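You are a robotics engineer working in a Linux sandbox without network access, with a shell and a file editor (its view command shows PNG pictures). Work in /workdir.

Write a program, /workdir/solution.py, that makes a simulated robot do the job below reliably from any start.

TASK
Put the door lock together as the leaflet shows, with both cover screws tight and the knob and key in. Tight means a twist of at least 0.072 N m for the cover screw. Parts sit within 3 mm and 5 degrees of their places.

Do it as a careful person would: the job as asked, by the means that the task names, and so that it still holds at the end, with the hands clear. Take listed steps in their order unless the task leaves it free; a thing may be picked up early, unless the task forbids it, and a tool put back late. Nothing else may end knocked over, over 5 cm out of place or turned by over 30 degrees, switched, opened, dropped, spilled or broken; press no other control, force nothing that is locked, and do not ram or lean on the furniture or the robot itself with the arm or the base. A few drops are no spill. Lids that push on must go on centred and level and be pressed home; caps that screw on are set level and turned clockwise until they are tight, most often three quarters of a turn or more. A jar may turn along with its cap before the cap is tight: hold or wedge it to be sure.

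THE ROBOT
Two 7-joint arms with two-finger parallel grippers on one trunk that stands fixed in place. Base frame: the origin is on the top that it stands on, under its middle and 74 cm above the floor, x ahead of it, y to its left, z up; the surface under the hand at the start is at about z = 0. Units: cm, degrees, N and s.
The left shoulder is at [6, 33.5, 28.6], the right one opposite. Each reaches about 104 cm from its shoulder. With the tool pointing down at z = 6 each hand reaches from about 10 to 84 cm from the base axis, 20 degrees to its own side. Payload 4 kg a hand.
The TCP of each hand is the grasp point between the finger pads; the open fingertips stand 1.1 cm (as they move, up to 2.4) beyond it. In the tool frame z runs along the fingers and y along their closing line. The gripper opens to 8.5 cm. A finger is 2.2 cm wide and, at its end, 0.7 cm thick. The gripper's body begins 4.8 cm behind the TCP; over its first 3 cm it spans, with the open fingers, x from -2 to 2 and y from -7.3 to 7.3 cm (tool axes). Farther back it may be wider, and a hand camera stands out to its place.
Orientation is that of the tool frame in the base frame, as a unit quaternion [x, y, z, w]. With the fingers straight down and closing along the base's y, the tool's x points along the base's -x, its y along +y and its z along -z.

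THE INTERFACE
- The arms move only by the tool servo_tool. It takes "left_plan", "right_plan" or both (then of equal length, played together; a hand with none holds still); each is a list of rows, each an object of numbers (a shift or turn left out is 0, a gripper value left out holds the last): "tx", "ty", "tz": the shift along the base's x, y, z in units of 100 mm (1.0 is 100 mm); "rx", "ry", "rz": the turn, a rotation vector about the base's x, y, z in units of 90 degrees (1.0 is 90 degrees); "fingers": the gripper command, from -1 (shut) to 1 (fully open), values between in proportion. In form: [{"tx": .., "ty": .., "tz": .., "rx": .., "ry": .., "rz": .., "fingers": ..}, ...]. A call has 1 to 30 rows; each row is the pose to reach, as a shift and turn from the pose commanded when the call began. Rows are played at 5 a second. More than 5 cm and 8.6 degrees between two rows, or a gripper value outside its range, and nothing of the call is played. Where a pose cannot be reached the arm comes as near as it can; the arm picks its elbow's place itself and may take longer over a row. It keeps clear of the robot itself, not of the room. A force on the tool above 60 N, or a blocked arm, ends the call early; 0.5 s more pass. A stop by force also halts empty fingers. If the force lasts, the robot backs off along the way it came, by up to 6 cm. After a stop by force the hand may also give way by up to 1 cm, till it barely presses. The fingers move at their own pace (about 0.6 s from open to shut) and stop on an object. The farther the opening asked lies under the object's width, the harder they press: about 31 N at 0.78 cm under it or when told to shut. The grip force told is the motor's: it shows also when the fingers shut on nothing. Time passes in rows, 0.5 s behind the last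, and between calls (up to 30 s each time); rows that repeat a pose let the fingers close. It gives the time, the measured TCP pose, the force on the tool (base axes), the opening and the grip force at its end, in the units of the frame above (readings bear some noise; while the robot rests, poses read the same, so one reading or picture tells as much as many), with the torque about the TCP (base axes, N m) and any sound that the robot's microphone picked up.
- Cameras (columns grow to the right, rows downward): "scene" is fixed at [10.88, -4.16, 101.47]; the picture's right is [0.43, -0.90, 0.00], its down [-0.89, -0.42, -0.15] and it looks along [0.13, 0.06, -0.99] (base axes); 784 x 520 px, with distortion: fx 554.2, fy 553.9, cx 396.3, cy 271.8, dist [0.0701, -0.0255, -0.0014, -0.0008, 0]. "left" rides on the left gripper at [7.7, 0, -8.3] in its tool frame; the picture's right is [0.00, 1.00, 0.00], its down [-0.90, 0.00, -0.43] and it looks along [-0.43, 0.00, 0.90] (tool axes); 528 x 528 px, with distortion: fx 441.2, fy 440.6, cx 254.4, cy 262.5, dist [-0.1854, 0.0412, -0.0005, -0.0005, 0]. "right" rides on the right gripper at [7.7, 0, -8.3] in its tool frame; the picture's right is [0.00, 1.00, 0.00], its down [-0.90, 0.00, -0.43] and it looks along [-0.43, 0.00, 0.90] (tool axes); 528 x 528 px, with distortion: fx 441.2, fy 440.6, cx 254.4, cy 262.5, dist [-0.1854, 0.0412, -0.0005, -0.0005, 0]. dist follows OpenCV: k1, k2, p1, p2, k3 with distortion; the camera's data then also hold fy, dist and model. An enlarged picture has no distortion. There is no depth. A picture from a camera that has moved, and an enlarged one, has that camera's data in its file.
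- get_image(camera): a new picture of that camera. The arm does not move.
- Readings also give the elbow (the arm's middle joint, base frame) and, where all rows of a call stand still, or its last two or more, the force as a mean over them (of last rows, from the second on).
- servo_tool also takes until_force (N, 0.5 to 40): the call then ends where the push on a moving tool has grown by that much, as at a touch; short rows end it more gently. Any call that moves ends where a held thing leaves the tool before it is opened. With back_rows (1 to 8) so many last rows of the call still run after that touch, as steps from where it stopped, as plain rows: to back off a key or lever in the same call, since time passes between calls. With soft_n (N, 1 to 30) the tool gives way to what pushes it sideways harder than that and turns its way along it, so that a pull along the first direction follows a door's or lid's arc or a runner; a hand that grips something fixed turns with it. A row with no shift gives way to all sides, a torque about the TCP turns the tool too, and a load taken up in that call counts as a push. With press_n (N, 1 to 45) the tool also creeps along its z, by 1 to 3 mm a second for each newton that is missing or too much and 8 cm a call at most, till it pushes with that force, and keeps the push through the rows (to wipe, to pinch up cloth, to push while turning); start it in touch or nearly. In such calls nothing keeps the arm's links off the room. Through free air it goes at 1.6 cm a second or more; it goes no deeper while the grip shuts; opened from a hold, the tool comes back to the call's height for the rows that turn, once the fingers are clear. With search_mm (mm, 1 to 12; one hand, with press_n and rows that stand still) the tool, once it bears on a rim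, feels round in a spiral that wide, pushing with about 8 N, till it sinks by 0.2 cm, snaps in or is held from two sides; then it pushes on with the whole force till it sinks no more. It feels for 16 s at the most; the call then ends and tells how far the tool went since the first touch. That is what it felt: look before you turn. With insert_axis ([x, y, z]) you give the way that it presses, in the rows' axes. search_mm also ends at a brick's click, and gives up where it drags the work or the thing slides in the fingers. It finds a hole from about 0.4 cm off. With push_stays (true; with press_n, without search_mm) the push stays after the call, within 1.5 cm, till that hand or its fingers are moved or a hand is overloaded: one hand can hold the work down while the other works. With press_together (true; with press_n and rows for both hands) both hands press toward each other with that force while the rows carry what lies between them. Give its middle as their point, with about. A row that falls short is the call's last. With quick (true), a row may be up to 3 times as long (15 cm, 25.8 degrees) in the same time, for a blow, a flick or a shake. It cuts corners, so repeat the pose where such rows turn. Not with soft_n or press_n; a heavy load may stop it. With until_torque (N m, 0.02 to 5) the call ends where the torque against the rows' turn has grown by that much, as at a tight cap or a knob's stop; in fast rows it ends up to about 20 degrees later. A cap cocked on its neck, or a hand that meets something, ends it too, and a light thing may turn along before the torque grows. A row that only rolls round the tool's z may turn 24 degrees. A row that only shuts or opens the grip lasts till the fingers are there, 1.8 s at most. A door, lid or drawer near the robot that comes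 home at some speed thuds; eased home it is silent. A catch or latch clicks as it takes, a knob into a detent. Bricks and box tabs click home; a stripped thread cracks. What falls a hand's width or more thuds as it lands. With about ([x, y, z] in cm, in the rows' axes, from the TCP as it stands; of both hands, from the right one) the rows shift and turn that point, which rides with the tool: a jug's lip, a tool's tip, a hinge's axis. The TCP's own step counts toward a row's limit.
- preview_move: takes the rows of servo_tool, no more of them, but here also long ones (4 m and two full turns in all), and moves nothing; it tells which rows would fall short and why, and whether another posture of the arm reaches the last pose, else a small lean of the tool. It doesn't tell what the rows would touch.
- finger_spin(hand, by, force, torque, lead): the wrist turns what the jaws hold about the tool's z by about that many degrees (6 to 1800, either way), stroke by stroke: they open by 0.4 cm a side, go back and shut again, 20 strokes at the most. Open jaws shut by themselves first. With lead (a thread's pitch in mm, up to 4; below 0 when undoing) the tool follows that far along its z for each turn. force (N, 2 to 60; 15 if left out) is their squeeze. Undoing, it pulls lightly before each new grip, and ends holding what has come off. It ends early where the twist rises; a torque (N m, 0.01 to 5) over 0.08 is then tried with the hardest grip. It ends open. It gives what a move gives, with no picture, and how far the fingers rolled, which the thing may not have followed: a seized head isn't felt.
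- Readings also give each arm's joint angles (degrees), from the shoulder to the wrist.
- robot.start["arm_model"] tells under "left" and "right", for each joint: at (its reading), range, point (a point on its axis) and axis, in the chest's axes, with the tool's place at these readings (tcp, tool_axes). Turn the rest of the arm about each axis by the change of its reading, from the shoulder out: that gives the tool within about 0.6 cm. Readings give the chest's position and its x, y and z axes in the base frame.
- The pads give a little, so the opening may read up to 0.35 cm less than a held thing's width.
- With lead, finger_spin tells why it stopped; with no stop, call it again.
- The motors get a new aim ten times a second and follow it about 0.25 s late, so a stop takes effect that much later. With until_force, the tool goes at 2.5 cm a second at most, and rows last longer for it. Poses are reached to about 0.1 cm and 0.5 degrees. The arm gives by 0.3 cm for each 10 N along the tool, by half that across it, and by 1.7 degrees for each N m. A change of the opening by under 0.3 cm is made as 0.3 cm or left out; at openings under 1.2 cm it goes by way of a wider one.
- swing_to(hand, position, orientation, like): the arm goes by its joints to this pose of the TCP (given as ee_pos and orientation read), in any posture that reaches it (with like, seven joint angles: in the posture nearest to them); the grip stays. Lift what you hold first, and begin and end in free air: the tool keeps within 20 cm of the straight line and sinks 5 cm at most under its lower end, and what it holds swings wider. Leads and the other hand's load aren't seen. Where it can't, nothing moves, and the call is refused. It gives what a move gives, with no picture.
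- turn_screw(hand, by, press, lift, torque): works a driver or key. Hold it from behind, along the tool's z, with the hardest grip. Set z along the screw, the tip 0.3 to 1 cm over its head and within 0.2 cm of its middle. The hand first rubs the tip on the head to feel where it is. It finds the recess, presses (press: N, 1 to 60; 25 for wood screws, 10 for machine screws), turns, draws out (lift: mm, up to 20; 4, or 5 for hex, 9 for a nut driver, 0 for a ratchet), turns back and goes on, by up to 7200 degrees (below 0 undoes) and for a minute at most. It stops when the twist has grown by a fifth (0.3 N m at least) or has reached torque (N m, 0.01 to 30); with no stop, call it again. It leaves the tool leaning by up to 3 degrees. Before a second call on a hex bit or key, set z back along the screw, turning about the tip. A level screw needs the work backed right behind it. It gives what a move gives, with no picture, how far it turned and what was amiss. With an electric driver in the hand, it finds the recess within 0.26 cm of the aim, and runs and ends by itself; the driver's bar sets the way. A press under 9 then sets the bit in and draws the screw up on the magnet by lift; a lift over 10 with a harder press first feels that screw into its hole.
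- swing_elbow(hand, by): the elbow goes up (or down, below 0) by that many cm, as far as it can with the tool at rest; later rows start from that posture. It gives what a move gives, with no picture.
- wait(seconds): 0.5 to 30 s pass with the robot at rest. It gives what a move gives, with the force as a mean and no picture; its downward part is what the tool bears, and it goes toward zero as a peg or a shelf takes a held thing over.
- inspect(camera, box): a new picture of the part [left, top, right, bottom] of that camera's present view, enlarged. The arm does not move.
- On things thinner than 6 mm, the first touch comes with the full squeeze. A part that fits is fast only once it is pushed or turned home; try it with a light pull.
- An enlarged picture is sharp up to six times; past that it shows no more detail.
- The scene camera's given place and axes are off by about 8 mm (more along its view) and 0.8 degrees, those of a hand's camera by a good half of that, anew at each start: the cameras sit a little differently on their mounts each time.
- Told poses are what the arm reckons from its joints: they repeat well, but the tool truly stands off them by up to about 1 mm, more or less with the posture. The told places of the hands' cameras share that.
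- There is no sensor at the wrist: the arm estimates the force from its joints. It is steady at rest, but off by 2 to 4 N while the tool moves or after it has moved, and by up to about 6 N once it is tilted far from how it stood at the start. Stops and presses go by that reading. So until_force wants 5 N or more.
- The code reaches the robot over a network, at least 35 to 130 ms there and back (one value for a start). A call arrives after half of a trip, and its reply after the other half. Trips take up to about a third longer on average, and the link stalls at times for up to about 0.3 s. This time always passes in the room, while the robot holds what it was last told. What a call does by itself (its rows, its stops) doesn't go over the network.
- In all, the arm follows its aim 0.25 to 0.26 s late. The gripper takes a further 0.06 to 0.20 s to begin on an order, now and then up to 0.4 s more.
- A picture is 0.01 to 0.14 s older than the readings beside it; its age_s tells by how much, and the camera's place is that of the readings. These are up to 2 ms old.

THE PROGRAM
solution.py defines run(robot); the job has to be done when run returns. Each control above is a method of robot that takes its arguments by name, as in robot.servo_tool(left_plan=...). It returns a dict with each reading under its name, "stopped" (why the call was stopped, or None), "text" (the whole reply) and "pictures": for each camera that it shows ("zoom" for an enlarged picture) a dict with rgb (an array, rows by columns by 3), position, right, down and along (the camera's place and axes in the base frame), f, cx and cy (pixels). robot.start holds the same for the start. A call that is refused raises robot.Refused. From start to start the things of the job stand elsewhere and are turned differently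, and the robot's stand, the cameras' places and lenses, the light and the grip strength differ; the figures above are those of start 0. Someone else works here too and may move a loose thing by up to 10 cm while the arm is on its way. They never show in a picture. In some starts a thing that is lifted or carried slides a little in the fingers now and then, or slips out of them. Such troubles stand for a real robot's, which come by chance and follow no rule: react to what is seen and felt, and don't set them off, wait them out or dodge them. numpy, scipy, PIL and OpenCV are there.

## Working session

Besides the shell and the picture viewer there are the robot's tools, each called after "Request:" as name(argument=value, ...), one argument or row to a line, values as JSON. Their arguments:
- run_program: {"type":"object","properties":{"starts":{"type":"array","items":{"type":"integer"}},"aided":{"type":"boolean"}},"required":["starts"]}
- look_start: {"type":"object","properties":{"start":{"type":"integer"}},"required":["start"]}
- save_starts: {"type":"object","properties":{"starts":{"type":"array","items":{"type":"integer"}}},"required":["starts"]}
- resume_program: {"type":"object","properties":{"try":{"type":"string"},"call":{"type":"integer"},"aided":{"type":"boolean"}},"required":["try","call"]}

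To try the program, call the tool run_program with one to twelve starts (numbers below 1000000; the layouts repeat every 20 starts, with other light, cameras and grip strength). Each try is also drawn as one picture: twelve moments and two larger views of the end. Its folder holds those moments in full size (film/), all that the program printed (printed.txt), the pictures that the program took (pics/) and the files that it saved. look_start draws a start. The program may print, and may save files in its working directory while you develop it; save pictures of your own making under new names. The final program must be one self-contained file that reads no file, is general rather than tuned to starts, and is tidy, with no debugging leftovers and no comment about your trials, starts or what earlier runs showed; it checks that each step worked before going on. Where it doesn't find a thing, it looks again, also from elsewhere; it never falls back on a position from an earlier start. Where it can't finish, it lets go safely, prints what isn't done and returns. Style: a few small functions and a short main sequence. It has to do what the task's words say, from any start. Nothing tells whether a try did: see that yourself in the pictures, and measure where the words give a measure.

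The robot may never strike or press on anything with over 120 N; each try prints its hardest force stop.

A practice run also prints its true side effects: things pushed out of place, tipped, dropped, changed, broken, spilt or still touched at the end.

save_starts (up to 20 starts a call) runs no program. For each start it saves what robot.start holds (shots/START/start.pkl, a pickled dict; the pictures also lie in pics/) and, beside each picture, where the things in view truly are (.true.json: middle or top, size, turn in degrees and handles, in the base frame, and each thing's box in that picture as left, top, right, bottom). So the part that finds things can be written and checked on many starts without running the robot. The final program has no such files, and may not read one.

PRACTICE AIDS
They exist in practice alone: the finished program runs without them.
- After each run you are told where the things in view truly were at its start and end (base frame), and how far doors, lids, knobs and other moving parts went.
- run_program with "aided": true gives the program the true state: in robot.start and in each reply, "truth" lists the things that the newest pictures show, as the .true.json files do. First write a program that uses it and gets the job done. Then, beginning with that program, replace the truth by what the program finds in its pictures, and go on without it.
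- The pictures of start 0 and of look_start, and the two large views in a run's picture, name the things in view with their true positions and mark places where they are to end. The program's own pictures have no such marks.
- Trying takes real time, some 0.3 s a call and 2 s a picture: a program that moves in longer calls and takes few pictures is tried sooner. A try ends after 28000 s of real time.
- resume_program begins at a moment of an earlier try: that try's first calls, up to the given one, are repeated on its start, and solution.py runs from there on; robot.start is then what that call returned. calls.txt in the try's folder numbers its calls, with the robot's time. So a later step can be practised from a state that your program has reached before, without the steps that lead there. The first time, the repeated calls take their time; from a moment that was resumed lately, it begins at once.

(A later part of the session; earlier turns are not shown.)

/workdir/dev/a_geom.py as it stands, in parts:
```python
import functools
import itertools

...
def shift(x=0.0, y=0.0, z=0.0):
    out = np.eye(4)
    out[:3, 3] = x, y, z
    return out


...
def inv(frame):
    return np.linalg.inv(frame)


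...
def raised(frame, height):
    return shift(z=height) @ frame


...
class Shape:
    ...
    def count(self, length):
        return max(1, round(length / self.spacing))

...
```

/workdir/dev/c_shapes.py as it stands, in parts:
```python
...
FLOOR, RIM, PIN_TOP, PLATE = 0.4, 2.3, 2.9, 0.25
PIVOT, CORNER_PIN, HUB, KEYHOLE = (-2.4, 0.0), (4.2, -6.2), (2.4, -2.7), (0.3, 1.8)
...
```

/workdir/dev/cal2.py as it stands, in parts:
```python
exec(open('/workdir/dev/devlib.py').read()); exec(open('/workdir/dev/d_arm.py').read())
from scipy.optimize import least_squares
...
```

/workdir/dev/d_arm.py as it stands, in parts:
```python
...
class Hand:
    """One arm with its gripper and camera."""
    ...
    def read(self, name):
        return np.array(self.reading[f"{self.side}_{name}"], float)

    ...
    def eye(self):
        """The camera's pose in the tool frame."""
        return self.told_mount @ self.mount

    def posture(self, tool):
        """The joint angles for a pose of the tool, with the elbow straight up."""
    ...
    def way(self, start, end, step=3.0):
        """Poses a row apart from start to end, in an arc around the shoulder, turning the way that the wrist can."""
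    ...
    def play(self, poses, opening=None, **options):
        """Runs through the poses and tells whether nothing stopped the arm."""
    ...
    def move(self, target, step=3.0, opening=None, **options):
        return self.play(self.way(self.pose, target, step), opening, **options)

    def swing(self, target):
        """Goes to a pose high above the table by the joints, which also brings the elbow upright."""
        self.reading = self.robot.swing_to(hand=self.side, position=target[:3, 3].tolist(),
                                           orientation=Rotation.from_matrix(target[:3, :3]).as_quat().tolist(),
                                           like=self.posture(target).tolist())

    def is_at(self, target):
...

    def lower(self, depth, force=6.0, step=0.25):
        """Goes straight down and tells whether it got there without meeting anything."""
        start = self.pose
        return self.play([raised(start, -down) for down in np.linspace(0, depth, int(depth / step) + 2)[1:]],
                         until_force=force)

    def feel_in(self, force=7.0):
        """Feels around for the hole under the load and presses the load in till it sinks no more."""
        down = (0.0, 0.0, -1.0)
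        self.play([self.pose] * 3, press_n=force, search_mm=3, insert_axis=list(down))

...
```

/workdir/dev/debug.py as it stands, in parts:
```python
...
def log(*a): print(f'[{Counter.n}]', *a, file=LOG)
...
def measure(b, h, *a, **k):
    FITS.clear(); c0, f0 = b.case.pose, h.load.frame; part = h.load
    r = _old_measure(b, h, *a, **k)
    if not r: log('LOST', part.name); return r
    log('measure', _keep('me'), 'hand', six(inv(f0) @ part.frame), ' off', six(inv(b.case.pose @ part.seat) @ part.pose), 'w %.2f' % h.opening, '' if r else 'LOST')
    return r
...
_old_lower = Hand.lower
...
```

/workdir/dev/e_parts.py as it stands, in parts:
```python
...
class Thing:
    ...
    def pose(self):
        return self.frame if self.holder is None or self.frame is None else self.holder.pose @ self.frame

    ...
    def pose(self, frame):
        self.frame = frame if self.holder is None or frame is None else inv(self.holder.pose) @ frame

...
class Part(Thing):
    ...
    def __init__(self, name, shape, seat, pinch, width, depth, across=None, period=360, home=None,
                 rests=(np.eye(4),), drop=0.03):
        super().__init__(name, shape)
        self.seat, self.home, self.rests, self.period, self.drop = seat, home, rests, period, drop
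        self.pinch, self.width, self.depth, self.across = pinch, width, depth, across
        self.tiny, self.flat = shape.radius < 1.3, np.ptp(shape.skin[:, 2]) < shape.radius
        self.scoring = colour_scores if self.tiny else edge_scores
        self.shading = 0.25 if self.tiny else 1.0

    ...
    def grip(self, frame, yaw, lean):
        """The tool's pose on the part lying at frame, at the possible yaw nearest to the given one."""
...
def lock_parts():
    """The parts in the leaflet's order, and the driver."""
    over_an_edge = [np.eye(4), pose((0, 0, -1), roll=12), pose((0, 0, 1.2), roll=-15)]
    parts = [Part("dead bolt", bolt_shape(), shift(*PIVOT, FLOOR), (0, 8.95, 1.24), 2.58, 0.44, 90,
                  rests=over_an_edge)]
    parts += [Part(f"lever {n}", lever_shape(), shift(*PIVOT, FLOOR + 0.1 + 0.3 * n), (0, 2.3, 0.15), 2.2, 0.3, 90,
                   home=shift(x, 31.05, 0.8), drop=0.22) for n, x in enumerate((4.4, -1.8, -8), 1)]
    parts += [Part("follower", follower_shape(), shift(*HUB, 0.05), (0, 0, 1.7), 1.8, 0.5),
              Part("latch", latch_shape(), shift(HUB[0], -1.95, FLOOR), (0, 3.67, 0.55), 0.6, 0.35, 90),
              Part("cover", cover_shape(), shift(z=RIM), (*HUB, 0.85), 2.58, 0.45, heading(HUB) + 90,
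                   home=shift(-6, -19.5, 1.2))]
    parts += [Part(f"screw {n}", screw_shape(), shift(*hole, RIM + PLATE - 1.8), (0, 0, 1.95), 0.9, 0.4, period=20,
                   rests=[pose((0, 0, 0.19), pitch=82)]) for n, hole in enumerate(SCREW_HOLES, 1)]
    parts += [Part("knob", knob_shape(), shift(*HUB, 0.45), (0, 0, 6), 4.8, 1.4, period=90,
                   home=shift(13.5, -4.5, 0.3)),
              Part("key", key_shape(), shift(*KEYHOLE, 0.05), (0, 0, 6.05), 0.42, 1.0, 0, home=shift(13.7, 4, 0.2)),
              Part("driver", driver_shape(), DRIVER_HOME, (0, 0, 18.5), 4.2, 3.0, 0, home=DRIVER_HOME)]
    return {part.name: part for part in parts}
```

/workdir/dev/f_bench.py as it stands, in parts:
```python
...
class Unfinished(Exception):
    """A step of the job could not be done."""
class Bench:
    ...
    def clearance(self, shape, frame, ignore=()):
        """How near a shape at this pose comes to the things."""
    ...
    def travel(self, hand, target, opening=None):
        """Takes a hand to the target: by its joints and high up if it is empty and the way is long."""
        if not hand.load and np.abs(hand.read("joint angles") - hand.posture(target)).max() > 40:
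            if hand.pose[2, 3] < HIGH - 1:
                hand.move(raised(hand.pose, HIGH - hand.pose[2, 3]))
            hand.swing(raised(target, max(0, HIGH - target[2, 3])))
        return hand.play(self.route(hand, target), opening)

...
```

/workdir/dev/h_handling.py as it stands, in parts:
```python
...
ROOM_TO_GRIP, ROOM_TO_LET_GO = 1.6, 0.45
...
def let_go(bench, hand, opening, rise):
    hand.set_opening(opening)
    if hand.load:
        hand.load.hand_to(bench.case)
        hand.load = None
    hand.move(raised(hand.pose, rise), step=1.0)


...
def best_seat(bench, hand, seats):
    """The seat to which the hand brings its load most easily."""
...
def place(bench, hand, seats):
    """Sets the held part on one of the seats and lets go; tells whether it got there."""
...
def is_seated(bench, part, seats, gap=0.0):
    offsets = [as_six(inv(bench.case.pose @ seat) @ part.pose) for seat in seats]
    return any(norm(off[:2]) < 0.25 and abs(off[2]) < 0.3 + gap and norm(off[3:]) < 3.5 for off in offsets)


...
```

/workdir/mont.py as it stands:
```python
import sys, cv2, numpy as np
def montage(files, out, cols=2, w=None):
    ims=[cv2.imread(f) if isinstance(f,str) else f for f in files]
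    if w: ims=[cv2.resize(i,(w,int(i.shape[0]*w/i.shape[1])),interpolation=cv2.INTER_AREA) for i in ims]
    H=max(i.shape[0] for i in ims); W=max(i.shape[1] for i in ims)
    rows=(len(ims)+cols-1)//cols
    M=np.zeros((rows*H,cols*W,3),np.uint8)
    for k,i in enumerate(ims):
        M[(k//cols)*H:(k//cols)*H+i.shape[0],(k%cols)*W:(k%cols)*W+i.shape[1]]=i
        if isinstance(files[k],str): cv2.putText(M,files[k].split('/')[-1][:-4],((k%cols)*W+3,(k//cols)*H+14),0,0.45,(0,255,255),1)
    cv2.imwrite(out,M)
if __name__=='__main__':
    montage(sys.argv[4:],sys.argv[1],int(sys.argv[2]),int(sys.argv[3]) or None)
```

```bash
cd /workdir && cat dev/h_handling.py dev/debug.py dev/exp7.py build.sh vf.py
```

```text
# ---------------------------------------------------------------- picking and placing

UPRIGHT_LEANS = (0, 10, -10, 20, -20, 30, -30)
LYING_LEANS = (50, -50, 45, -45, 58, -58)
ROOM_TO_GRIP, ROOM_TO_LET_GO = 1.6, 0.45
HELD = (0.15, 0.06, 0.04, 1, 2, 1.5)
SLIPPED = (0.3, 0.06, 0.3, 2, 8, 3)


def room_at(bench, part, tool, opening):
    """How freely the gripper comes down to this pose."""
    gripper = gripper_shape(round(opening, 1))
    return min(bench.clearance(gripper, raised(tool, height), [part]) for height in (0, 1, 2.5, 5))


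def effort(hand, tool):
    return max(hand.strain([tool, raised(tool, 8)]), 0.7)


def plan(bench, part, seats):
    """The hand, yaw, lean and opening that take the part from where it lies to one of the seats most easily."""
    lying, options = tilt_of(part.pose) > 40, []
    leans = LYING_LEANS if lying else UPRIGHT_LEANS
    for hand, yaw, lean in itertools.product(bench.hands, part.grip_yaws(part.pose), leans):
        taking = part.grip(part.pose, yaw, lean)
        for seat in seats if effort(hand, taking) < 1.04 else ():
            setting = bench.case.pose @ seat @ inv(part.pose) @ taking
            strain = max(effort(hand, taking), effort(hand, setting))
            wrist_turn = abs(hand.posture(taking)[6] - hand.posture(setting)[6])
            cost = (strain + 10 * max(0, strain - 0.92) + abs(abs(lean) - abs(leans[0])) / 80 + wrist_turn / 1500
                    + norm(part.middle - hand.shoulder) / 300
                    + norm((setting @ hand.eye - bench.case.pose)[:2, 3]) / 50)
            if strain < 1.04:
                options.append((cost, hand, yaw, lean, taking, setting))
    options.sort(key=lambda option: option[0])
    for extra, margin in ((ROOM_TO_GRIP, 0.3), (ROOM_TO_GRIP, -0.05), (0.7, -0.05)):
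        for _, hand, yaw, lean, taking, setting in options[:150]:
            if (room_at(bench, part, taking, part.width + extra) > margin
                    and room_at(bench, part, raised(setting, part.drop), part.width + ROOM_TO_LET_GO) > margin):
                return hand, yaw, lean, part.width + extra
    raise Unfinished(f"no hand can get at the {part.name}")


def pick(bench, part, seats):
    """Takes hold of the part and tells whether that worked."""
    hand, yaw, lean, opening = plan(bench, part, seats)
    bench.work_with(hand)
    grip = part.grip(part.pose, yaw, lean)
    clear = part.skin[:, 2].max() - carry(grip, gripper_shape(round(opening, 1)).skin)[:, 2].min() + 0.8
    bench.travel(hand, raised(grip, clear + 5), opening)
    for height, slack in ((clear, 2.0), (clear, 0.5)):
        before = part.middle
        part.pose = examine(bench, hand, part, part.pose, slack)
        if part.frame is None or norm(part.middle - before) > 1.2:
            return False
        grip = part.grip(part.pose, yaw, lean)
        hand.move(raised(grip, height), step=1.5)
    hand.lower(hand.pose[2, 3] - grip[2, 3])
    if hand.pose[2, 3] < grip[2, 3] + 0.2:
        hand.set_opening(0)
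        if max(0.12, part.width - 0.6) < hand.opening < part.width + 0.2:
            hand.load = part
            part.hand_to(hand)
            return True
    let_go(bench, hand, opening, clear)
    return False


def let_go(bench, hand, opening, rise):
    hand.set_opening(opening)
    if hand.load:
        hand.load.hand_to(bench.case)
        hand.load = None
    hand.move(raised(hand.pose, rise), step=1.0)


def still_held(bench, hand):
    """Tells whether the load is still between the fingers; if it has fallen, its pose is forgotten."""
    part = hand.load
    if hand.opening > max(0.12, part.width - 0.6):
        return True
    hand.load, part.holder, part.frame = None, bench.case, None
    return False


def measure(bench, hand):
    """Measures the lock and the held part from the same place and tells whether the part is still in the hand."""
    part = hand.load
    if not still_held(bench, hand):
        return False
    register(bench, hand)
    view = bench.look(hand, part.skin, 0.8, part.shading)
    pivot = hand.pose @ shift(*carry(part.frame, part.pinch))
    starts = [part.pose @ pose(yaw=turn) for turn in (range(-45, 45, 10) if part.period == 90 else [0])]
    found, share = best_fit(refine(part.shape, view, start, HELD, reach, pivot)
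                            for start in starts for reach in (0.12, 0.3))
    if share < 0.7:
        slides = itertools.product((-0.3, 0, 0.3), (0,), (0, 0.4), (0,), (-10, 0, 10), (0,))
        slid = best_fit(refine(part.shape, view, pivot @ motion(slide) @ inv(pivot) @ found, SLIPPED, 0.3, pivot)
                        for slide in slides)
        found, share = best_fit([(found, share + 0.1), slid])
    if share > 0.4:
        part.pose = found
    return True


def best_seat(bench, hand, seats):
    """The seat to which the hand brings its load most easily."""
    part = hand.load

    def cost(seat):
        tool = raised(bench.case.pose @ seat @ inv(part.frame), part.drop)
        turn = norm(as_six(inv(hand.pose) @ tool)[3:])
        strain = effort(hand, tool)
        return strain + 10 * max(0, strain - 0.92) + turn / 600 - 3 * min(room_at(bench, part, tool, part.width + ROOM_TO_LET_GO), 0.3)

    return min(seats, key=cost)


def place(bench, hand, seats):
    """Sets the held part on one of the seats and lets go; tells whether it got there."""
    part = hand.load
    seat = best_seat(bench, hand, seats)

    def above(height):
        return raised(bench.case.pose @ seat @ inv(part.frame), height)

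    entry = next(height for height in np.arange(0.3, 9, 0.1)
                 if bench.clearance(part.shape, raised(bench.case.pose @ seat, height), [part]) > 0.2)
    bench.travel(hand, above(entry + 1.5))
    for _ in range(3):
        for _ in range(2):
            if not measure(bench, hand):
                return False
            seat = best_seat(bench, hand, seats)
            hand.move(above(max(entry, hand.pose[2, 3] - above(0)[2, 3])), step=1.0)
            hand.move(above(entry), step=0.5)
        hand.lower(entry - part.drop)
        if not part.flat and hand.pose[2, 3] > above(0.2)[2, 3]:
            hand.feel_in()
        if measure(bench, hand) and is_seated(bench, part, seats, part.drop):
            let_go(bench, hand, part.width + ROOM_TO_LET_GO, entry + 4)
            return True
        hand.move(raised(hand.pose, above(entry)[2, 3] - hand.pose[2, 3]), step=0.5)
    raise Unfinished(f"the {part.name} does not go in")


def is_seated(bench, part, seats, gap=0.0):
    offsets = [as_six(inv(bench.case.pose @ seat) @ part.pose) for seat in seats]
    return any(norm(off[:2]) < 0.25 and abs(off[2]) < 0.3 + gap and norm(off[3:]) < 3.5 for off in offsets)


def fit(bench, part):
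    """Brings a part to its seat, and sees that it lies there."""
    for _ in range(6):
        if part.frame is None:
            survey(bench, [part])
        if part.frame is None:
            raise Unfinished(f"the {part.name} was not found")
        if pick(bench, part, part.seats()):
            hand = part.holder
            if place(bench, hand, part.seats()):
                register(bench, hand)
                part.pose = examine(bench, hand, part, part.pose, 0.3)
                if part.frame is not None and is_seated(bench, part, part.seats()):
                    return
    raise Unfinished(f"the {part.name} could not be fitted")

import pickle, time, os, sys, traceback
np.set_printoptions(suppress=True, linewidth=200)
LOG = open('log.txt','a', buffering=1)
class Counter:
    n = 0; t = 0
    def __init__(s, r): s._r = r; s.start = r.start; s.Refused = r.Refused
    def __getattr__(s, k):
        f = getattr(s._r, k)
        def g(**a):
            Counter.n += 1
            r = f(**a); Counter.t = r.get('t', Counter.t); Counter.last = r
            if r.get('stopped'): log('  STOP', k, str(r['stopped'])[:90])
            return r
        return g
def log(*a): print(f'[{Counter.n}]', *a, file=LOG)
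def six(F): return ' '.join(f'{v:.2f}' for v in as_six(F)[:3]) + ' | ' + ' '.join(f'{v:.1f}' for v in as_six(F)[3:])
def dump(name, v, **more):
    pickle.dump(dict(mount=v.mount, pic=v.picture, **more), open(name+'.pkl','wb'))
def _wrap(owner, name, after):
    old = owner[name] if isinstance(owner, dict) else getattr(owner, name)
    def new(*a, **k):
        r = old(*a, **k); after(r, *a, **k); return r
    if isinstance(owner, dict): owner[name] = new
    else: setattr(owner, name, new)
def _moved(h, T, what):
    e = as_six(inv(T)@h.pose); d = int(np.abs(h.read('joint angles')-h.posture(h.pose)).max())
    if norm(e[:3]) > .25 or norm(e[3:]) > 1 or d > 45: log(what, h.side[0], np.round(T[:3,3],1), 'err %.2f %.1f'%(norm(e[:3]),norm(e[3:])), h.read('joint angles').round().astype(int), 'drift', d)
G = globals(); B = [None]; FITS = []
_wrap(Bench, 'travel', lambda r, b, h, T, *a, **k: _moved(h, T, 'travel'))
def _refined(r, shape, view, frame, *a, **k): FITS.append((shape, [view], frame, r))
_wrap(G, 'refine', _refined)
def _keep(tag):
    if not os.path.isdir('fits'): os.mkdir('fits')
    names = {id(t.shape): t.name for t in B[0].things}; by = {}
    for shape, views, start, (F, s) in FITS:
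        for v in views:
            d = by.setdefault(id(v), dict(mount=v.mount, pic=v.picture, fits=[], screens=[(names.get(id(a), 'fingers'), p, m) for a, p, m in v.screens], opening=[h.opening for h in B[0].hands], case=B[0].case.pose, w=min(B[0].hands, key=lambda h: norm(h.pose[:3, 3] - v.told[:3, 3])).opening))
            d['fits'].append((names.get(id(shape)), start, F, s))
    for i, d in enumerate(by.values()):
        pic = dict(d['pic']); pic['png'] = cv2.imencode('.png', pic.pop('rgb'))[1]; d['pic'] = pic
        pickle.dump(d, open(f'fits/{Counter.n:03d}_{tag}{i}.pkl', 'wb'))
    S = [s for *_, (F, s) in FITS]; FITS.clear()
    return ' '.join(f'{s:.2f}' for s in S) if len(S) < 3 else f'{S[0]:.2f} ({len(S)}: {max(S):.2f}) {S[-1]:.2f}'
def _examined(r, b, h, part, guess, slack):
    FITS[:] = [f for f in FITS if f[0] is part.shape]; sh = _keep('ex')
    log('examine', part.name, h.side[0], sh, six(inv(b.case.pose) @ (guess if r is None else r)), 'NO' if r is None else '')
_wrap(G, 'examine', _examined)
_old_measure = measure
def measure(b, h, *a, **k):
    FITS.clear(); c0, f0 = b.case.pose, h.load.frame; part = h.load
    r = _old_measure(b, h, *a, **k)
    if not r: log('LOST', part.name); return r
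    log('measure', _keep('me'), 'hand', six(inv(f0) @ part.frame), ' off', six(inv(b.case.pose @ part.seat) @ part.pose), 'w %.2f' % h.opening, '' if r else 'LOST')
    return r
_wrap(G, 'plan', lambda r, b, part, seats: log('PLAN', part.name, r[0].side, np.round(r[1:], 1)))
_wrap(G, 'pick', lambda r, b, part, seats: log('pick', r, 'w', [round(h.opening, 2) for h in b.hands]))
_old_lower = Hand.lower
def _lower(h, depth, *a, **k):
    s = h.pose; r = _old_lower(h, depth, *a, **k); d = (h.pose - s)[:3, 3]
    log('lower %.2f' % depth, r, 'went', d.round(2), 'F', h.read('ft_force')); return r
Hand.lower = _lower
_old_feel = Hand.feel_in
def _feel(h, *a, **k):
    s = h.pose; r = _old_feel(h, *a, **k); log('feel went', (h.pose - s)[:3, 3].round(2), 'F', h.read('ft_force'), h.reading['text'][:260].replace('\n', ' ')); return r
Hand.feel_in = _feel
_old_register = register
def register(b, h):
    FITS.clear(); c0 = b.case.pose; r = _old_register(b, h); log(' reg', _keep('rg'), six(inv(c0) @ b.case.pose)); return r
def save(b, tag):
    st = dict(n=Counter.n, start=START[0], mounts=[(h.mount, h.case_pose) for h in b.hands], landmark=b.landmark.name, loads=[h.load and h.load.name for h in b.hands],
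              things={t.name: (t.frame, getattr(t.holder, 'name', getattr(t.holder, 'side', None))) for t in b.things}, reading={k: v for k, v in Counter.last.items() if k != 'pictures'})
    pickle.dump(st, open(f'state_{tag}.pkl', 'wb')); log('=====', tag, 't', Counter.t); FITS.clear()
START = [None]
def begin(robot):
    """A bench, from the saved state named in /workdir/resume.txt when this is a resumed try."""
    r = Counter(robot); name = open('/workdir/resume.txt').read().strip() if robot.start['t'] > 0 else None
    if not name:
        START[0] = robot.start; B[0] = Bench(r); return B[0], None
    st = pickle.load(open(name, 'rb')); r.start = START[0] = st['start']; b = B[0] = Bench(r); Counter.n = st['n']; Counter.last = st['reading']
    by = {**{t.name: t for t in b.things}, **{h.side: h for h in b.hands}, None: None}
    for h, m, l in zip(b.hands, st['mounts'], st['loads']): (h.mount, h.case_pose), h.load, h.reading = m, by[l], {**st['reading'], **robot.start}
    for t in b.things: t.frame, t.holder = st['things'][t.name][0], by[st['things'][t.name][1]]
    b.landmark = by[st['landmark']]
    return b, name.split('state_')[1][:-4]

def prepare(b):
    find_case(b)
    for h in b.hands: calibrate(b, h)
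    knob = b.parts['knob']
    knob.pose = examine(b, go_above(b, *LOOKOUTS[2]), knob, knob.pose, 0.8)
    survey(b, b.parts.values())
def run(robot):
    b, done = begin(robot)
    steps = [('ready', lambda: prepare(b))] + [(n.replace(' ', ''), lambda n=n: fit(b, b.parts[n])) for n in list(b.parts)[:7] + ['knob', 'key']]
    if done: steps = steps[[n for n, _ in steps].index(done) + 1:]
    try:
        for n, f in steps:
            f()
            if n == 'cover': b.landmark = b.parts['cover']
            if n == 'follower': b.parts['knob'].seat = shift(z=0.4) @ pose(b.parts['follower'].frame[:3, 3] * (1, 1, 0) + (0, 0, .05), heading(b.parts['follower'].frame[:, 0]))
            save(b, n)
    except Unfinished as e:
        print('unfinished', e); log('unfinished', e)
#!/bin/bash
# ./build.sh [files in dev to append]  (default: the final sequence)
cd /workdir/dev
if [ $# -eq 0 ]; then cat [a-y]_*.py z_main.py > ../solution.py; else cat [a-y]_*.py "$@" > ../solution.py; fi
python3 -m py_compile ../solution.py && wc -l ../solution.py
"""python3 vf.py cols width [-n] [-a] files...: best fits drawn on the saved views -> tmp/m.png"""
exec(open('/workdir/dev/devlib.py').read())
from mont import montage
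SH={**{n:p.shape for n,p in lock_parts().items()},'case':case_shape(),'board':board_shape(),'stand':stand_shape()}
def loadfit(f,shading=None):
    d=load(f); pic=d['pic']; pic['rgb']=cv2.imdecode(pic['png'],1); side=0 if d.get('side','')=='left' else 1
    w=d.get('w') or min(d['opening'])
    scr=[(gripper_shape(round(w,1),False) if n=='fingers' else SH[n],p,m) for n,p,m in d['screens']]
    tiny=any(n and 'screw' in n for n,*_ in d['fits'])
    return View(pic,d['mount'],scr,shading or (.25 if tiny else 1)),d
if __name__=='__main__':
    ims=[]; a=sys.argv[3:]
    for f in [x for x in a if x[0]!='-']:
        v,d=loadfit(f); best={}
        for n,st,F,s in d['fits']:
            if n and s>best.get(n,(0,-1))[1]: best[n]=(F,s)
        im=overlay(v,[] if '-n' in a else [(SH[n],F) for n,(F,s) in best.items()],2)
        cv2.putText(im,f.split('/')[-1][:-4]+' '+' '.join(f'{s:.2f}' for F,s in best.values()),(5,40),0,1.3,(0,255,255),3); ims.append(im)
    montage(ims,'tmp/m.png',int(sys.argv[1]),int(sys.argv[2]))
```

View /workdir/start0/pics/000_scene.png

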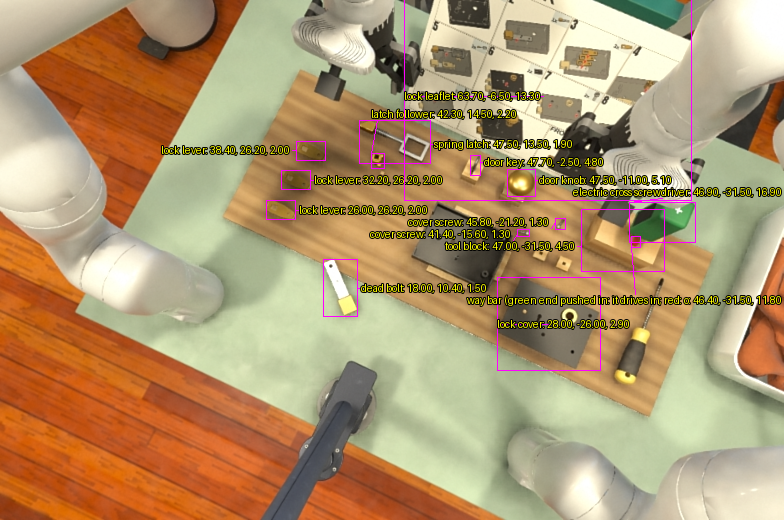

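View /workdir/tmp/m.png

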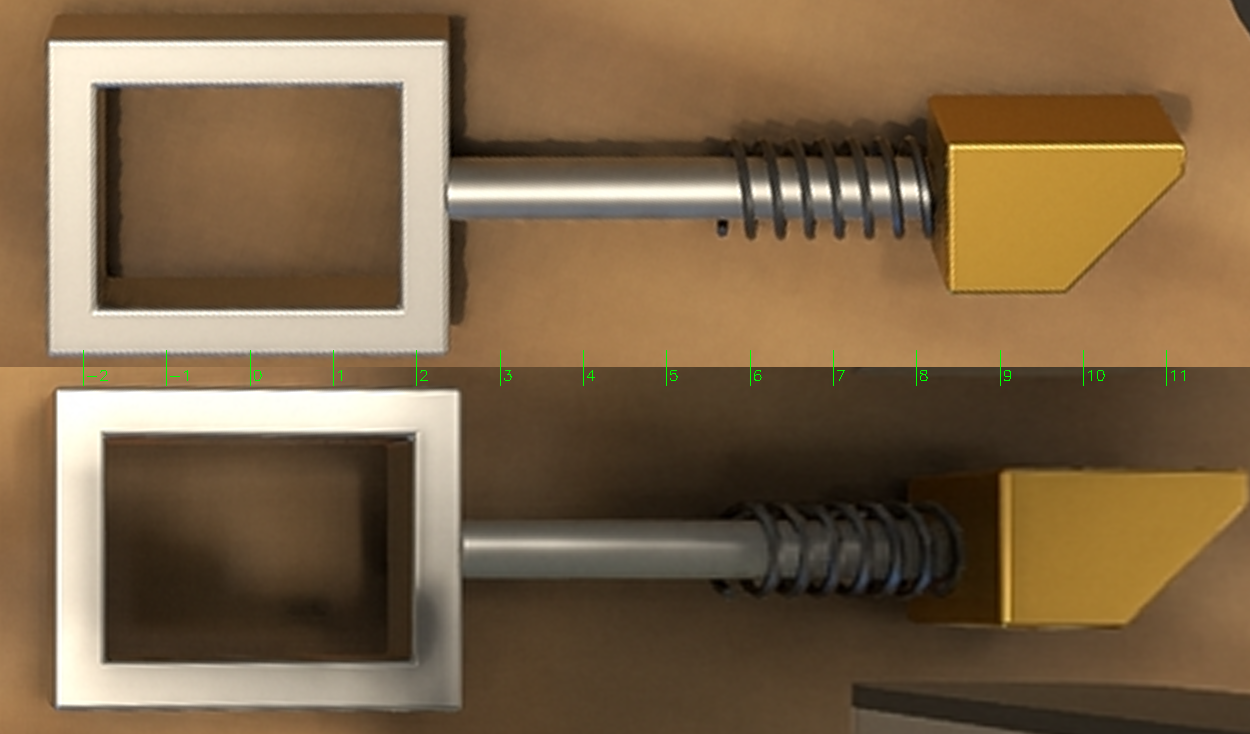

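```bash
cd /workdir && cat dev/devlib.py; sed -n '/===== follower/,$p' runs/013_start6/log.txt | cut -c1-220; ls runs | tail -20; cat resume.txt
```

```text
import pickle, sys; sys.path.append("/workdir")
for f in ['a_geom','b_vision','c_shapes','dims']: exec(compile(open(f'/workdir/dev/{f}.py').read(),f,'exec'))
def load(f): return pickle.load(open(f,'rb'))
def overlay(view, items, up=1):
    im=cv2.cvtColor(view.rgb,cv2.COLOR_RGB2BGR)
    if up!=1: im=cv2.resize(im,None,fx=up,fy=up,interpolation=cv2.INTER_CUBIC)
    for shape,frame in items:
        p,at,n,_=view.edges(shape,frame)
        off,w=view.nearest_edges(at,n,max(1.5,0.03*view.scale(frame[:3,3])))
        ok=(w>0.2)&(np.abs(off)<max(0.04*view.scale(frame[:3,3]),1.0))
        for a,o in zip(at,ok):
            cv2.circle(im,tuple(np.round(((a+.5)*up-.5)*16).astype(int)),14,(0,200,0) if o else (255,0,255),-1,cv2.LINE_AA,4)
    return im
class Fixed(Shape):
    counts=None; rec=None
    def __init__(s,sp,h=1.0): super().__init__(sp); s.k=0; s.fast=Fixed.counts is not None
    def count(s,l):
        if Fixed.counts is None: n=super().count(l); Fixed.rec.append(n); return n
        s.k+=1; return Fixed.counts[s.k-1]
    def solid(s,c):
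        if not s.fast: super().solid(c)
def fit_dims(build, d, free, groups, mounts, fit_mount, reaches, doubt=(1,1,0.05,0.05,0.05,5), vd=0.03, dd=0.2):
    """groups: list of [views(list of (view,mountkey,stopkey)), frame]"""
    d=dict(d); d0=dict(d)
    stops=sorted({s for g in groups for _,_,s in g[0]}); mk=sorted(mounts)
    nd,ng=len(free),len(groups)
    sig=np.r_[[dd]*nd, np.tile(doubt,ng), np.tile([.5,.5,.5,.5,.5,.5] if fit_mount else [1e-5]*6,len(mk)), np.tile([vd]*3+[vd*2]*3,len(stops))]
    x=np.zeros(len(sig))
    def place(x,gi,v,m,s):
        o=nd+6*ng; a=o+6*mk.index(m); b=o+6*len(mk)+6*stops.index(s)
        return inv(v.told@mounts[m]@motion(x[a:a+6])@motion(x[b:b+6]))@groups[gi][1]@motion(x[nd+6*gi:nd+6*gi+6])
    for reach in reaches:
        d={**d0,**{k:d0[k]+x[i] for i,k in enumerate(free)}}
        Fixed.counts=None; Fixed.rec=[]; sh=build(d,Fixed); Fixed.counts=Fixed.rec
        alt=[build({**d,k:d[k]+1e-3},Fixed) for k in free]
        A=np.diag(sig**-2.0); b=-x/sig**2; res=[]
        for gi,g in enumerate(groups):
            for v,m,s in g[0]:
                P=place(x,gi,v,m,s); v.mount=inv(v.told)@groups[gi][1]@motion(x[nd+6*gi:nd+6*gi+6])@inv(P)
                pts,at,nr,keep=v.edges(sh,v.camera@P)
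                if not len(pts): continue
                sc=v.scale((v.camera@P)[:3,3]); span=max(reach*sc,1.5)
                off,w=v.nearest_edges(at,nr,span)
                J=np.zeros((len(x),len(pts))); eye=inv(P)[:3,3]
                for i,a in enumerate(alt): J[i]=((v.project(carry(P,a.all_edges(eye)[0][keep]))-at)*nr).sum(1)/1e-3
                o=nd+6*ng
                for i in [*range(nd+6*gi,nd+6*gi+6),*range(o+6*mk.index(m),o+6*mk.index(m)+6),*range(o+6*len(mk)+6*stops.index(s),o+6*len(mk)+6*stops.index(s)+6)]:
                    y=x.copy(); y[i]+=1e-3; J[i]=((v.project(carry(place(y,gi,v,m,s),pts))-at)*nr).sum(1)/1e-3
                W=w/(1+(off/(0.35*span))**2)**2/max(.5*span,1)**2
                A+=(J*W)@J.T; b+=(J*W)@off; res.append(np.median(np.abs(off[w>.3])) if (w>.3).any() else 0)
        x+=np.linalg.solve(A,b)
    sd=np.sqrt(np.diag(np.linalg.inv(A)))
    d={**d0,**{k:d0[k]+x[i] for i,k in enumerate(free)}}
    print(' '.join(f'{k}={d[k]:.3f}({sd[i]*1000:.0f})' for i,k in enumerate(free)))
    o=nd+6*ng
    for gi,g in enumerate(groups): g[1]=g[1]@motion(x[nd+6*gi:nd+6*gi+6]); print('pose',np.round(as_six(g[1]),3))
    if fit_mount:
        for i,m in enumerate(mk): mounts[m]=mounts[m]@motion(x[o+6*i:o+6*i+6]); print(m,np.round(as_six(mounts[m]),3),np.round(sd[o+6*i:o+6*i+6],3))

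    print('median res',np.round(res,2))
    return d
np.set_printoptions(suppress=True,linewidth=200)
import json, glob
def truths(k):
    out={}
    for f in glob.glob(f'/workdir/shots/{k%20}/pics/*.true.json'):
        j=json.load(open(f))
        for t in (j if isinstance(j,list) else j['things']): out[(t['name'],tuple(t.get('centre',t.get('top',[0]))))]=t
    return list(out.values())
for f in sorted(glob.glob('/workdir/dev/[d-y]_*.py')): exec(compile(open(f).read(),f,'exec'))
class FakeRobot:
    class Refused(Exception): pass
    def __init__(s,k): s.start=load(f'/workdir/shots/{k%20}/start.pkl')
class Emu:
    """a lookout with zooms emulated from the stitched tiles"""
    def __init__(s,run,n):
        d=load(f'{run}/s{n}.pkl'); s.d=d; s.view=View(d['pic'],d['mount']); s.case=d['case']
        T=[View(load(f'{run}/s{n}_{i}{j}.pkl')['pic'],d['mount']) for i in range(3) for j in range(3)]
        s.f=1300; N=1800; s.big=np.zeros((N,N,3),np.uint8); s.N=N
        for t in T:
            k=t.focal/s.f; M=np.array([[k[0],0,t.centre[0]-k[0]*N/2],[0,k[1],t.centre[1]-k[1]*N/2]])
            w=cv2.warpAffine(t.rgb,M,(N,N),flags=cv2.INTER_CUBIC|cv2.WARP_INVERSE_MAP,borderMode=cv2.BORDER_REPLICATE)
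            m=cv2.warpAffine(np.pad(np.ones(np.array(t.rgb.shape[:2])-24,np.uint8),12),M,(N,N),flags=cv2.INTER_NEAREST|cv2.WARP_INVERSE_MAP)>0
            m&=w.max(2)>0; s.big[m]=w[m]
    def zoom(s,points,margin,screens=()):
        c=carry(inv(s.view.camera),points); p=c[:,:2]/c[:,2:]*s.f+s.N/2
        h=int(max((p.max(0)-p.min(0)).max()/2+margin*s.f/c[:,2].mean(),130)); m=np.clip((p.max(0)+p.min(0))/2,h,s.N-h).astype(int)
        pic=dict(s.d['pic'],rgb=s.big[m[1]-h:m[1]+h,m[0]-h:m[0]+h].copy(),f=s.f,fy=s.f,cx=s.N/2-m[0]+h,cy=s.N/2-m[1]+h,dist=None)
        return View(pic,s.d['mount'],screens)
[247] ===== follower t 416.2
[247] PLAN latch right [107.6   0.    2.2]
[253] examine latch r 0.57 (32: 0.67) 0.23 14.45 17.08 0.14 | -2.9 22.6 -162.0 
[255] examine latch r 0.38 (32: 0.55) 0.17 14.45 17.08 0.14 | -2.9 22.6 -162.0 NO
[255] pick False w [2.24, 2.16]
[261] examine latch l 0.84 0.88 14.56 16.58 0.01 | 0.0 -0.0 17.2 
[261] PLAN latch left [107.4   0.    2.2]
[263] examine latch l 0.81 0.71 14.60 16.61 -0.24 | 1.9 -1.5 17.1 
[265] examine latch l 0.81 0.77 14.62 16.57 0.03 | 0.1 -0.0 17.3 
[267] lower 2.34 True went [-0.04  0.03 -2.43] F [ 0.5 -0.7  1.2]
[268] pick True w [0.67, 2.16]
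[270]  reg 0.84 0.84 -0.01 0.00 0.04 | 0.0 -0.0 0.0
[271] measure 0.86 0.86 hand -0.01 0.06 0.03 | -0.1 0.1 0.1  off -0.00 0.07 3.57 | 0.1 0.1 0.2 w 0.67 
[274]  reg 0.83 0.83 0.00 0.03 -0.01 | -0.0 -0.0 -0.0
[275] measure 0.83 0.83 hand 0.01 0.01 -0.02 | -0.0 -0.0 0.0  off -0.01 -0.11 2.24 | -0.3 -0.3 -0.3 w 0.67 
[278]   STOP servo_tool stopped in row 7 (left hand): the force on the tool changed by as much as was asked; the c
[278] lower 2.17 False went [ 0.06 -0.01 -0.88] F [-0.4 -1.8  0.8]
[279]  reg 0.84 0.84 0.01 -0.04 -0.01 | -0.0 -0.0 0.0
[280] measure 0.45 (20: 0.54) 0.43 hand 0.03 0.02 -0.03 | 0.5 -0.1 0.5  off 0.03 0.07 1.24 | 1.0 -0.4 0.7 w 0.67 
[282]  reg 0.84 0.84 0.00 0.00 0.00 | -0.0 -0.0 -0.0
[283] measure 0.47 (20: 0.57) 0.43 hand -0.01 -0.01 -0.00 | 0.2 -0.2 -0.0  off -0.01 0.10 2.10 | 0.7 -0.2 0.7 w 0.67 
[286]  reg 0.85 0.85 0.02 0.00 0.01 | -0.0 -0.0 0.0
[287] measure 0.48 (20: 0.57) 0.43 hand -0.00 0.00 -0.01 | 0.3 -0.2 -0.1  off 0.02 -0.04 2.19 | 0.6 -0.1 0.1 w 0.67 
[290]   STOP servo_tool stopped in row 7 (left hand): the force on the tool changed by as much as was asked; the c
[290] lower 2.17 False went [ 0.07  0.   -0.91] F [-2.8 -1.9 -1.5]
[291]  reg 0.85 0.85 -0.04 -0.02 -0.03 | -0.0 -0.0 -0.0
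[292] measure 0.43 (20: 0.50) 0.40 hand -0.00 0.02 -0.11 | 1.7 -0.3 -0.2  off 0.11 0.03 1.15 | 1.6 -0.2 -0.0 w 0.64 
[294]  reg 0.83 0.83 0.02 0.02 0.01 | -0.0 -0.0 -0.0
[295] measure 0.45 (20: 0.56) 0.36 hand -0.01 0.01 -0.00 | 0.1 -0.4 -0.1  off 0.03 0.04 2.06 | 1.7 -0.6 -0.2 w 0.64 
[298]  reg 0.84 0.84 -0.00 0.00 -0.01 | 0.0 -0.0 0.0
[299] measure 0.47 (20: 0.55) 0.32 hand -0.02 0.01 -0.04 | 0.8 -0.2 -0.0  off -0.00 0.01 2.15 | 0.9 -0.1 -0.3 w 0.64 
[302]   STOP servo_tool stopped in row 7 (left hand): the force on the tool changed by as much as was asked; the c
[302] lower 2.17 False went [ 0.06 -0.01 -0.96] F [-1.4 -0.2 -0.8]
[303]  reg 0.88 0.88 0.01 0.01 0.01 | -0.0 -0.0 0.0
[304] measure 0.51 (20: 0.55) 0.36 hand -0.01 0.04 -0.23 | 3.4 -0.2 -0.3  off 0.04 0.04 0.95 | 3.7 -0.9 -0.6 w 0.64 
[305] unfinished the latch does not go in
003_start2
004_start2
005_start2
006_start8
007_start0
007_start1
007_start12
007_start15
007_start17
007_start9
008_start12
008_start9
009_start29
009_start32
010_start0
011_start0
012_start0
012_start6
013_start2
013_start6
/workdir/runs/010_start0/state_ready.pkl
```

```bash
cd /workdir && python3 - <<'EOF'
import re
def sub(f, a, b, n=1):
    s=open(f).read(); assert s.count(a)>=1, (f,a); open(f,'w').write(s.replace(a,b) if n==0 else s.replace(a,b,n))
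# arm: creep along a path, refused swing
sub('dev/d_arm.py','''    def lower(self, depth, force=6.0, step=0.25):
        """Goes straight down and tells whether it got there without meeting anything."""
        start = self.pose
        return self.play([raised(start, -down) for down in np.linspace(0, depth, int(depth / step) + 2)[1:]],
                         until_force=force)
''','''    def creep(self, targets, force=6.0):
        """Goes slowly through the targets and tells whether it got there without meeting anything."""
        legs = itertools.pairwise([self.pose, *targets])
        return self.play([tool for start, end in legs for tool in self.way(start, end, 0.25)], until_force=force)
''')
sub('dev/d_arm.py','''        """Goes to a pose high above the table by the joints, which also brings the elbow upright."""
        self.reading = self.robot.swing_to(hand=self.side, position=target[:3, 3].tolist(),
                                           orientation=Rotation.from_matrix(target[:3, :3]).as_quat().tolist(),
                                           like=self.posture(target).tolist())
''','''        """Goes to a pose high above the table by the joints, if they can, which also brings the elbow upright."""
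        with contextlib.suppress(self.robot.Refused):
            self.reading = self.robot.swing_to(hand=self.side, position=target[:3, 3].tolist(),
                                               orientation=Rotation.from_matrix(target[:3, :3]).as_quat().tolist(),
                                               like=self.posture(target).tolist())
''')
sub('dev/a_geom.py','import functools\n','import contextlib\nimport functools\n')
sub('dev/h_handling.py','    hand.lower(hand.pose[2, 3] - grip[2, 3])\n','    hand.creep([grip])\n')
sub('dev/e_parts.py','rests=(np.eye(4),), drop=0.03):','rests=(np.eye(4),), way_in=((0, 0, 0.03),)):')
sub('dev/e_parts.py','self.seat, self.home, self.rests, self.period, self.drop = seat, home, rests, period, drop','self.seat, self.home, self.rests, self.period, self.way_in = seat, home, rests, period, way_in\n        self.drop = way_in[-1][2]')
sub('dev/e_parts.py','drop=0.22)','way_in=[(0, 0, 0.22)])')
sub('dev/e_parts.py','shift(HUB[0], -1.95, FLOOR), (0, 3.67, 0.55), 0.6, 0.35, 90),','shift(HUB[0], -1.92, FLOOR), (0, 3.67, 0.55), 0.6, 0.35, 90,\n                   way_in=[(0.15, -0.8, 1.5), (0.05, -0.1, 1.5), (0, 0, 1.4), (0, 0, 0.03)]),')
s=open('dev/h_handling.py').read()
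a=s.index('def place('); b=s.index('def is_seated')
s=s[:a]+'''def place(bench, hand, seats):
    """Sets the held part on one of the seats and lets go; tells whether it got there."""
    part = hand.load
    seat, (x, y, _) = best_seat(bench, hand, seats), part.way_in[0]

    def tool_at(*offset):
        return bench.case.pose @ shift(*offset) @ seat @ inv(part.frame)

    entry = next(height for height in np.arange(0.3, 9, 0.1)
                 if bench.clearance(part.shape, bench.case.pose @ shift(x, y, height) @ seat, [part]) > 0.2)
    bench.travel(hand, tool_at(x, y, entry + 1.5))
    for _ in range(3):
        for _ in range(2):
            if not measure(bench, hand):
                return False
            seat = best_seat(bench, hand, seats)
            hand.move(tool_at(x, y, max(entry, hand.pose[2, 3] - tool_at(0, 0, 0)[2, 3])), step=1.0)
            hand.move(tool_at(x, y, entry), step=0.5)
        hand.creep([tool_at(*offset) for offset in part.way_in])
        if not part.flat and hand.pose[2, 3] > tool_at(0, 0, 0.2)[2, 3]:
            hand.feel_in()
        if measure(bench, hand) and is_seated(bench, part, seats, part.drop):
            let_go(bench, hand, part.width + ROOM_TO_LET_GO, entry + 4)
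            return True
        hand.move(raised(hand.pose, tool_at(0, 0, entry)[2, 3] - hand.pose[2, 3]), step=0.5)
    raise Unfinished(f"the {part.name} does not go in")


'''+s[b:]
s=s.replace('SLIPPED = (0.3, 0.06, 0.3, 2, 8, 3)','SLIPPED = (0.3, 0.06, 0.3, 6, 8, 3)')
s=s.replace('slides = itertools.product((-0.3, 0, 0.3), (0,), (0, 0.4), (0,), (-10, 0, 10), (0,))','slides = itertools.product((-0.3, 0, 0.3), (0,), (0, 0.4), (-12, 0, 12), (-10, 0, 10), (0,))')
open('dev/h_handling.py','w').write(s)
sub('dev/debug.py','''_old_lower = Hand.lower
def _lower(h, depth, *a, **k):
    s = h.pose; r = _old_lower(h, depth, *a, **k); d = (h.pose - s)[:3, 3]
    log('lower %.2f' % depth, r, 'went', d.round(2), 'F', h.read('ft_force')); return r
Hand.lower = _lower''','''_old_creep = Hand.creep
def _creep(h, T, *a, **k):
    s = h.pose; r = _old_creep(h, T, *a, **k); d = B[0].case.pose[:3, :3].T @ (h.pose - T[-1])[:3, 3]
    log('creep %.2f' % (s - T[-1])[2, 3], r, 'left', d.round(2), 'F', h.read('ft_force')); return r
Hand.creep = _creep''')
EOF
./build.sh debug.py exp7.py; echo /workdir/runs/013_start6/state_follower.pkl > resume.txt; cat runs/013_start6/calls.txt | sed -n 245,249p | cut -c1-150
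```

```text
1311 ../solution.py
245 416.2 s servo_tool
246 416.3 s get_image
247 416.7 s inspect
248 419.9 s servo_tool
249 423.5 s swing_to
```

Request:
resume_program(
  try="013_start6",
  call=247,
  aided=true,
)

```text
start 6: the program ran to its end; ended at 449 s after 12 calls; force stops 0; side effects: none; picture: runs/014_start6/film.png
truly, at the start (base frame, cm): dead bolt middle [21.5, 12.3, 1.9], turned 177.0 degrees; lock lever middle [26.0, 26.2, 2.0], turned -90.0 degrees; lock lever middle [32.2, 26.2, 2.0], turned -90.0 degrees; lock lever middle [38.4, 26.2, 2.0], turned -90.0 degrees; latch follower middle [38.6, 17.0, 2.2], turned -39.0 degrees; spring latch middle [47.2, 14.2, 1.9], turned -73.0 degrees; lock cover middle [28.0, -26.0, 2.9], turned -90.0 degrees; door knob middle [45.5, -15.6, 4.8], turned -5.0 degrees; door key middle [47.7, -2.5, 4.8], turned -90.0 degrees; cover screw middle [48.5, -22.8, 1.3], turned -79.0 degrees; cover screw middle [51.7, -0.6, 1.3], turned 41.0 degrees; electric cross screwdriver middle [46.9, -31.5, 16.9], turned -90.0 degrees; way bar (green end pushed in: it drives in; red: o middle [46.4, -31.5, 11.8], slid to 0.5 (shut -0.5, open 0.5); lock leaflet middle [63.7, -6.5, 13.3], turned -90.0 degrees; lock work board middle [36.5, -6.5, 2.3], turned -90.0 degrees; lock case middle [34.0, -6.5, 2.5], turned -90.0 degrees
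truly, at the end (base frame, cm): dead bolt middle [31.6, -2.5, 2.3], turned -90.0 degrees; lock lever middle [31.5, -4.9, 2.6], turned -90.0 degrees; lock lever middle [31.5, -4.8, 2.3], turned -90.0 degrees; lock lever middle [31.6, -4.9, 2.0], turned -90.0 degrees; latch follower middle [36.4, -9.3, 2.3], turned -90.0 degrees; spring latch middle [47.2, 14.2, 1.9], turned -72.0 degrees; lock cover middle [28.0, -26.0, 2.9], turned -90.0 degrees; door knob middle [45.5, -15.6, 4.8], turned -5.0 degrees; door key middle [47.7, -2.5, 4.8], turned -90.0 degrees; cover screw middle [48.5, -22.8, 1.3], turned -79.0 degrees; cover screw middle [51.7, -0.6, 1.3], turned 41.0 degrees; lock leaflet middle [63.7, -6.5, 13.3], turned -90.0 degrees; lock work board middle [36.5, -6.5, 2.3], turned -90.0 degrees; lock case middle [33.9, -6.5, 2.5], turned -90.0 degrees; electric cross screwdriver shaft middle [47.0, -31.5, 6.5], turned to -0.0 degrees (shut 0.0, open 360.0); tool block middle [47.0, -31.5, 4.5], turned -90.0 degrees
truly, parts that move: way bar (green end pushed in: it drives in; red: o slides from -5 (shut) to 5 (open) mm: 5 at the start, 5 to 5 on the way, 5 at the end; electric cross screwdriver shaft turns from 0 (shut) to 360 (open) degrees: -0 at the start, -0 to -0 on the way, -0 at the end
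unfinished no hand can get at the latch
```

```bash
cd /workdir && cut -c1-200 runs/014_start6/log.txt; python3 vf.py 3 1400 runs/014_start6/fits/*_ex0.pkl
```

```text
[247] PLAN latch right [107.6   0.    2.2]
[253] examine latch r 0.52 (32: 0.65) 0.53 14.53 16.72 -0.11 | -0.9 0.8 -162.5 
[255] examine latch r 0.50 (32: 0.57) 0.29 14.49 16.67 -0.26 | -2.6 14.5 -162.0 
[257]   STOP servo_tool stopped in row 10 (right hand): the force on the tool changed by as much as was asked; the
[257] creep 2.35 False left [ 0.08 -0.07  0.83] F [-0.6  0.7  0.2]
[259] pick False w [2.24, 2.16]
[259] unfinished no hand can get at the latch
```

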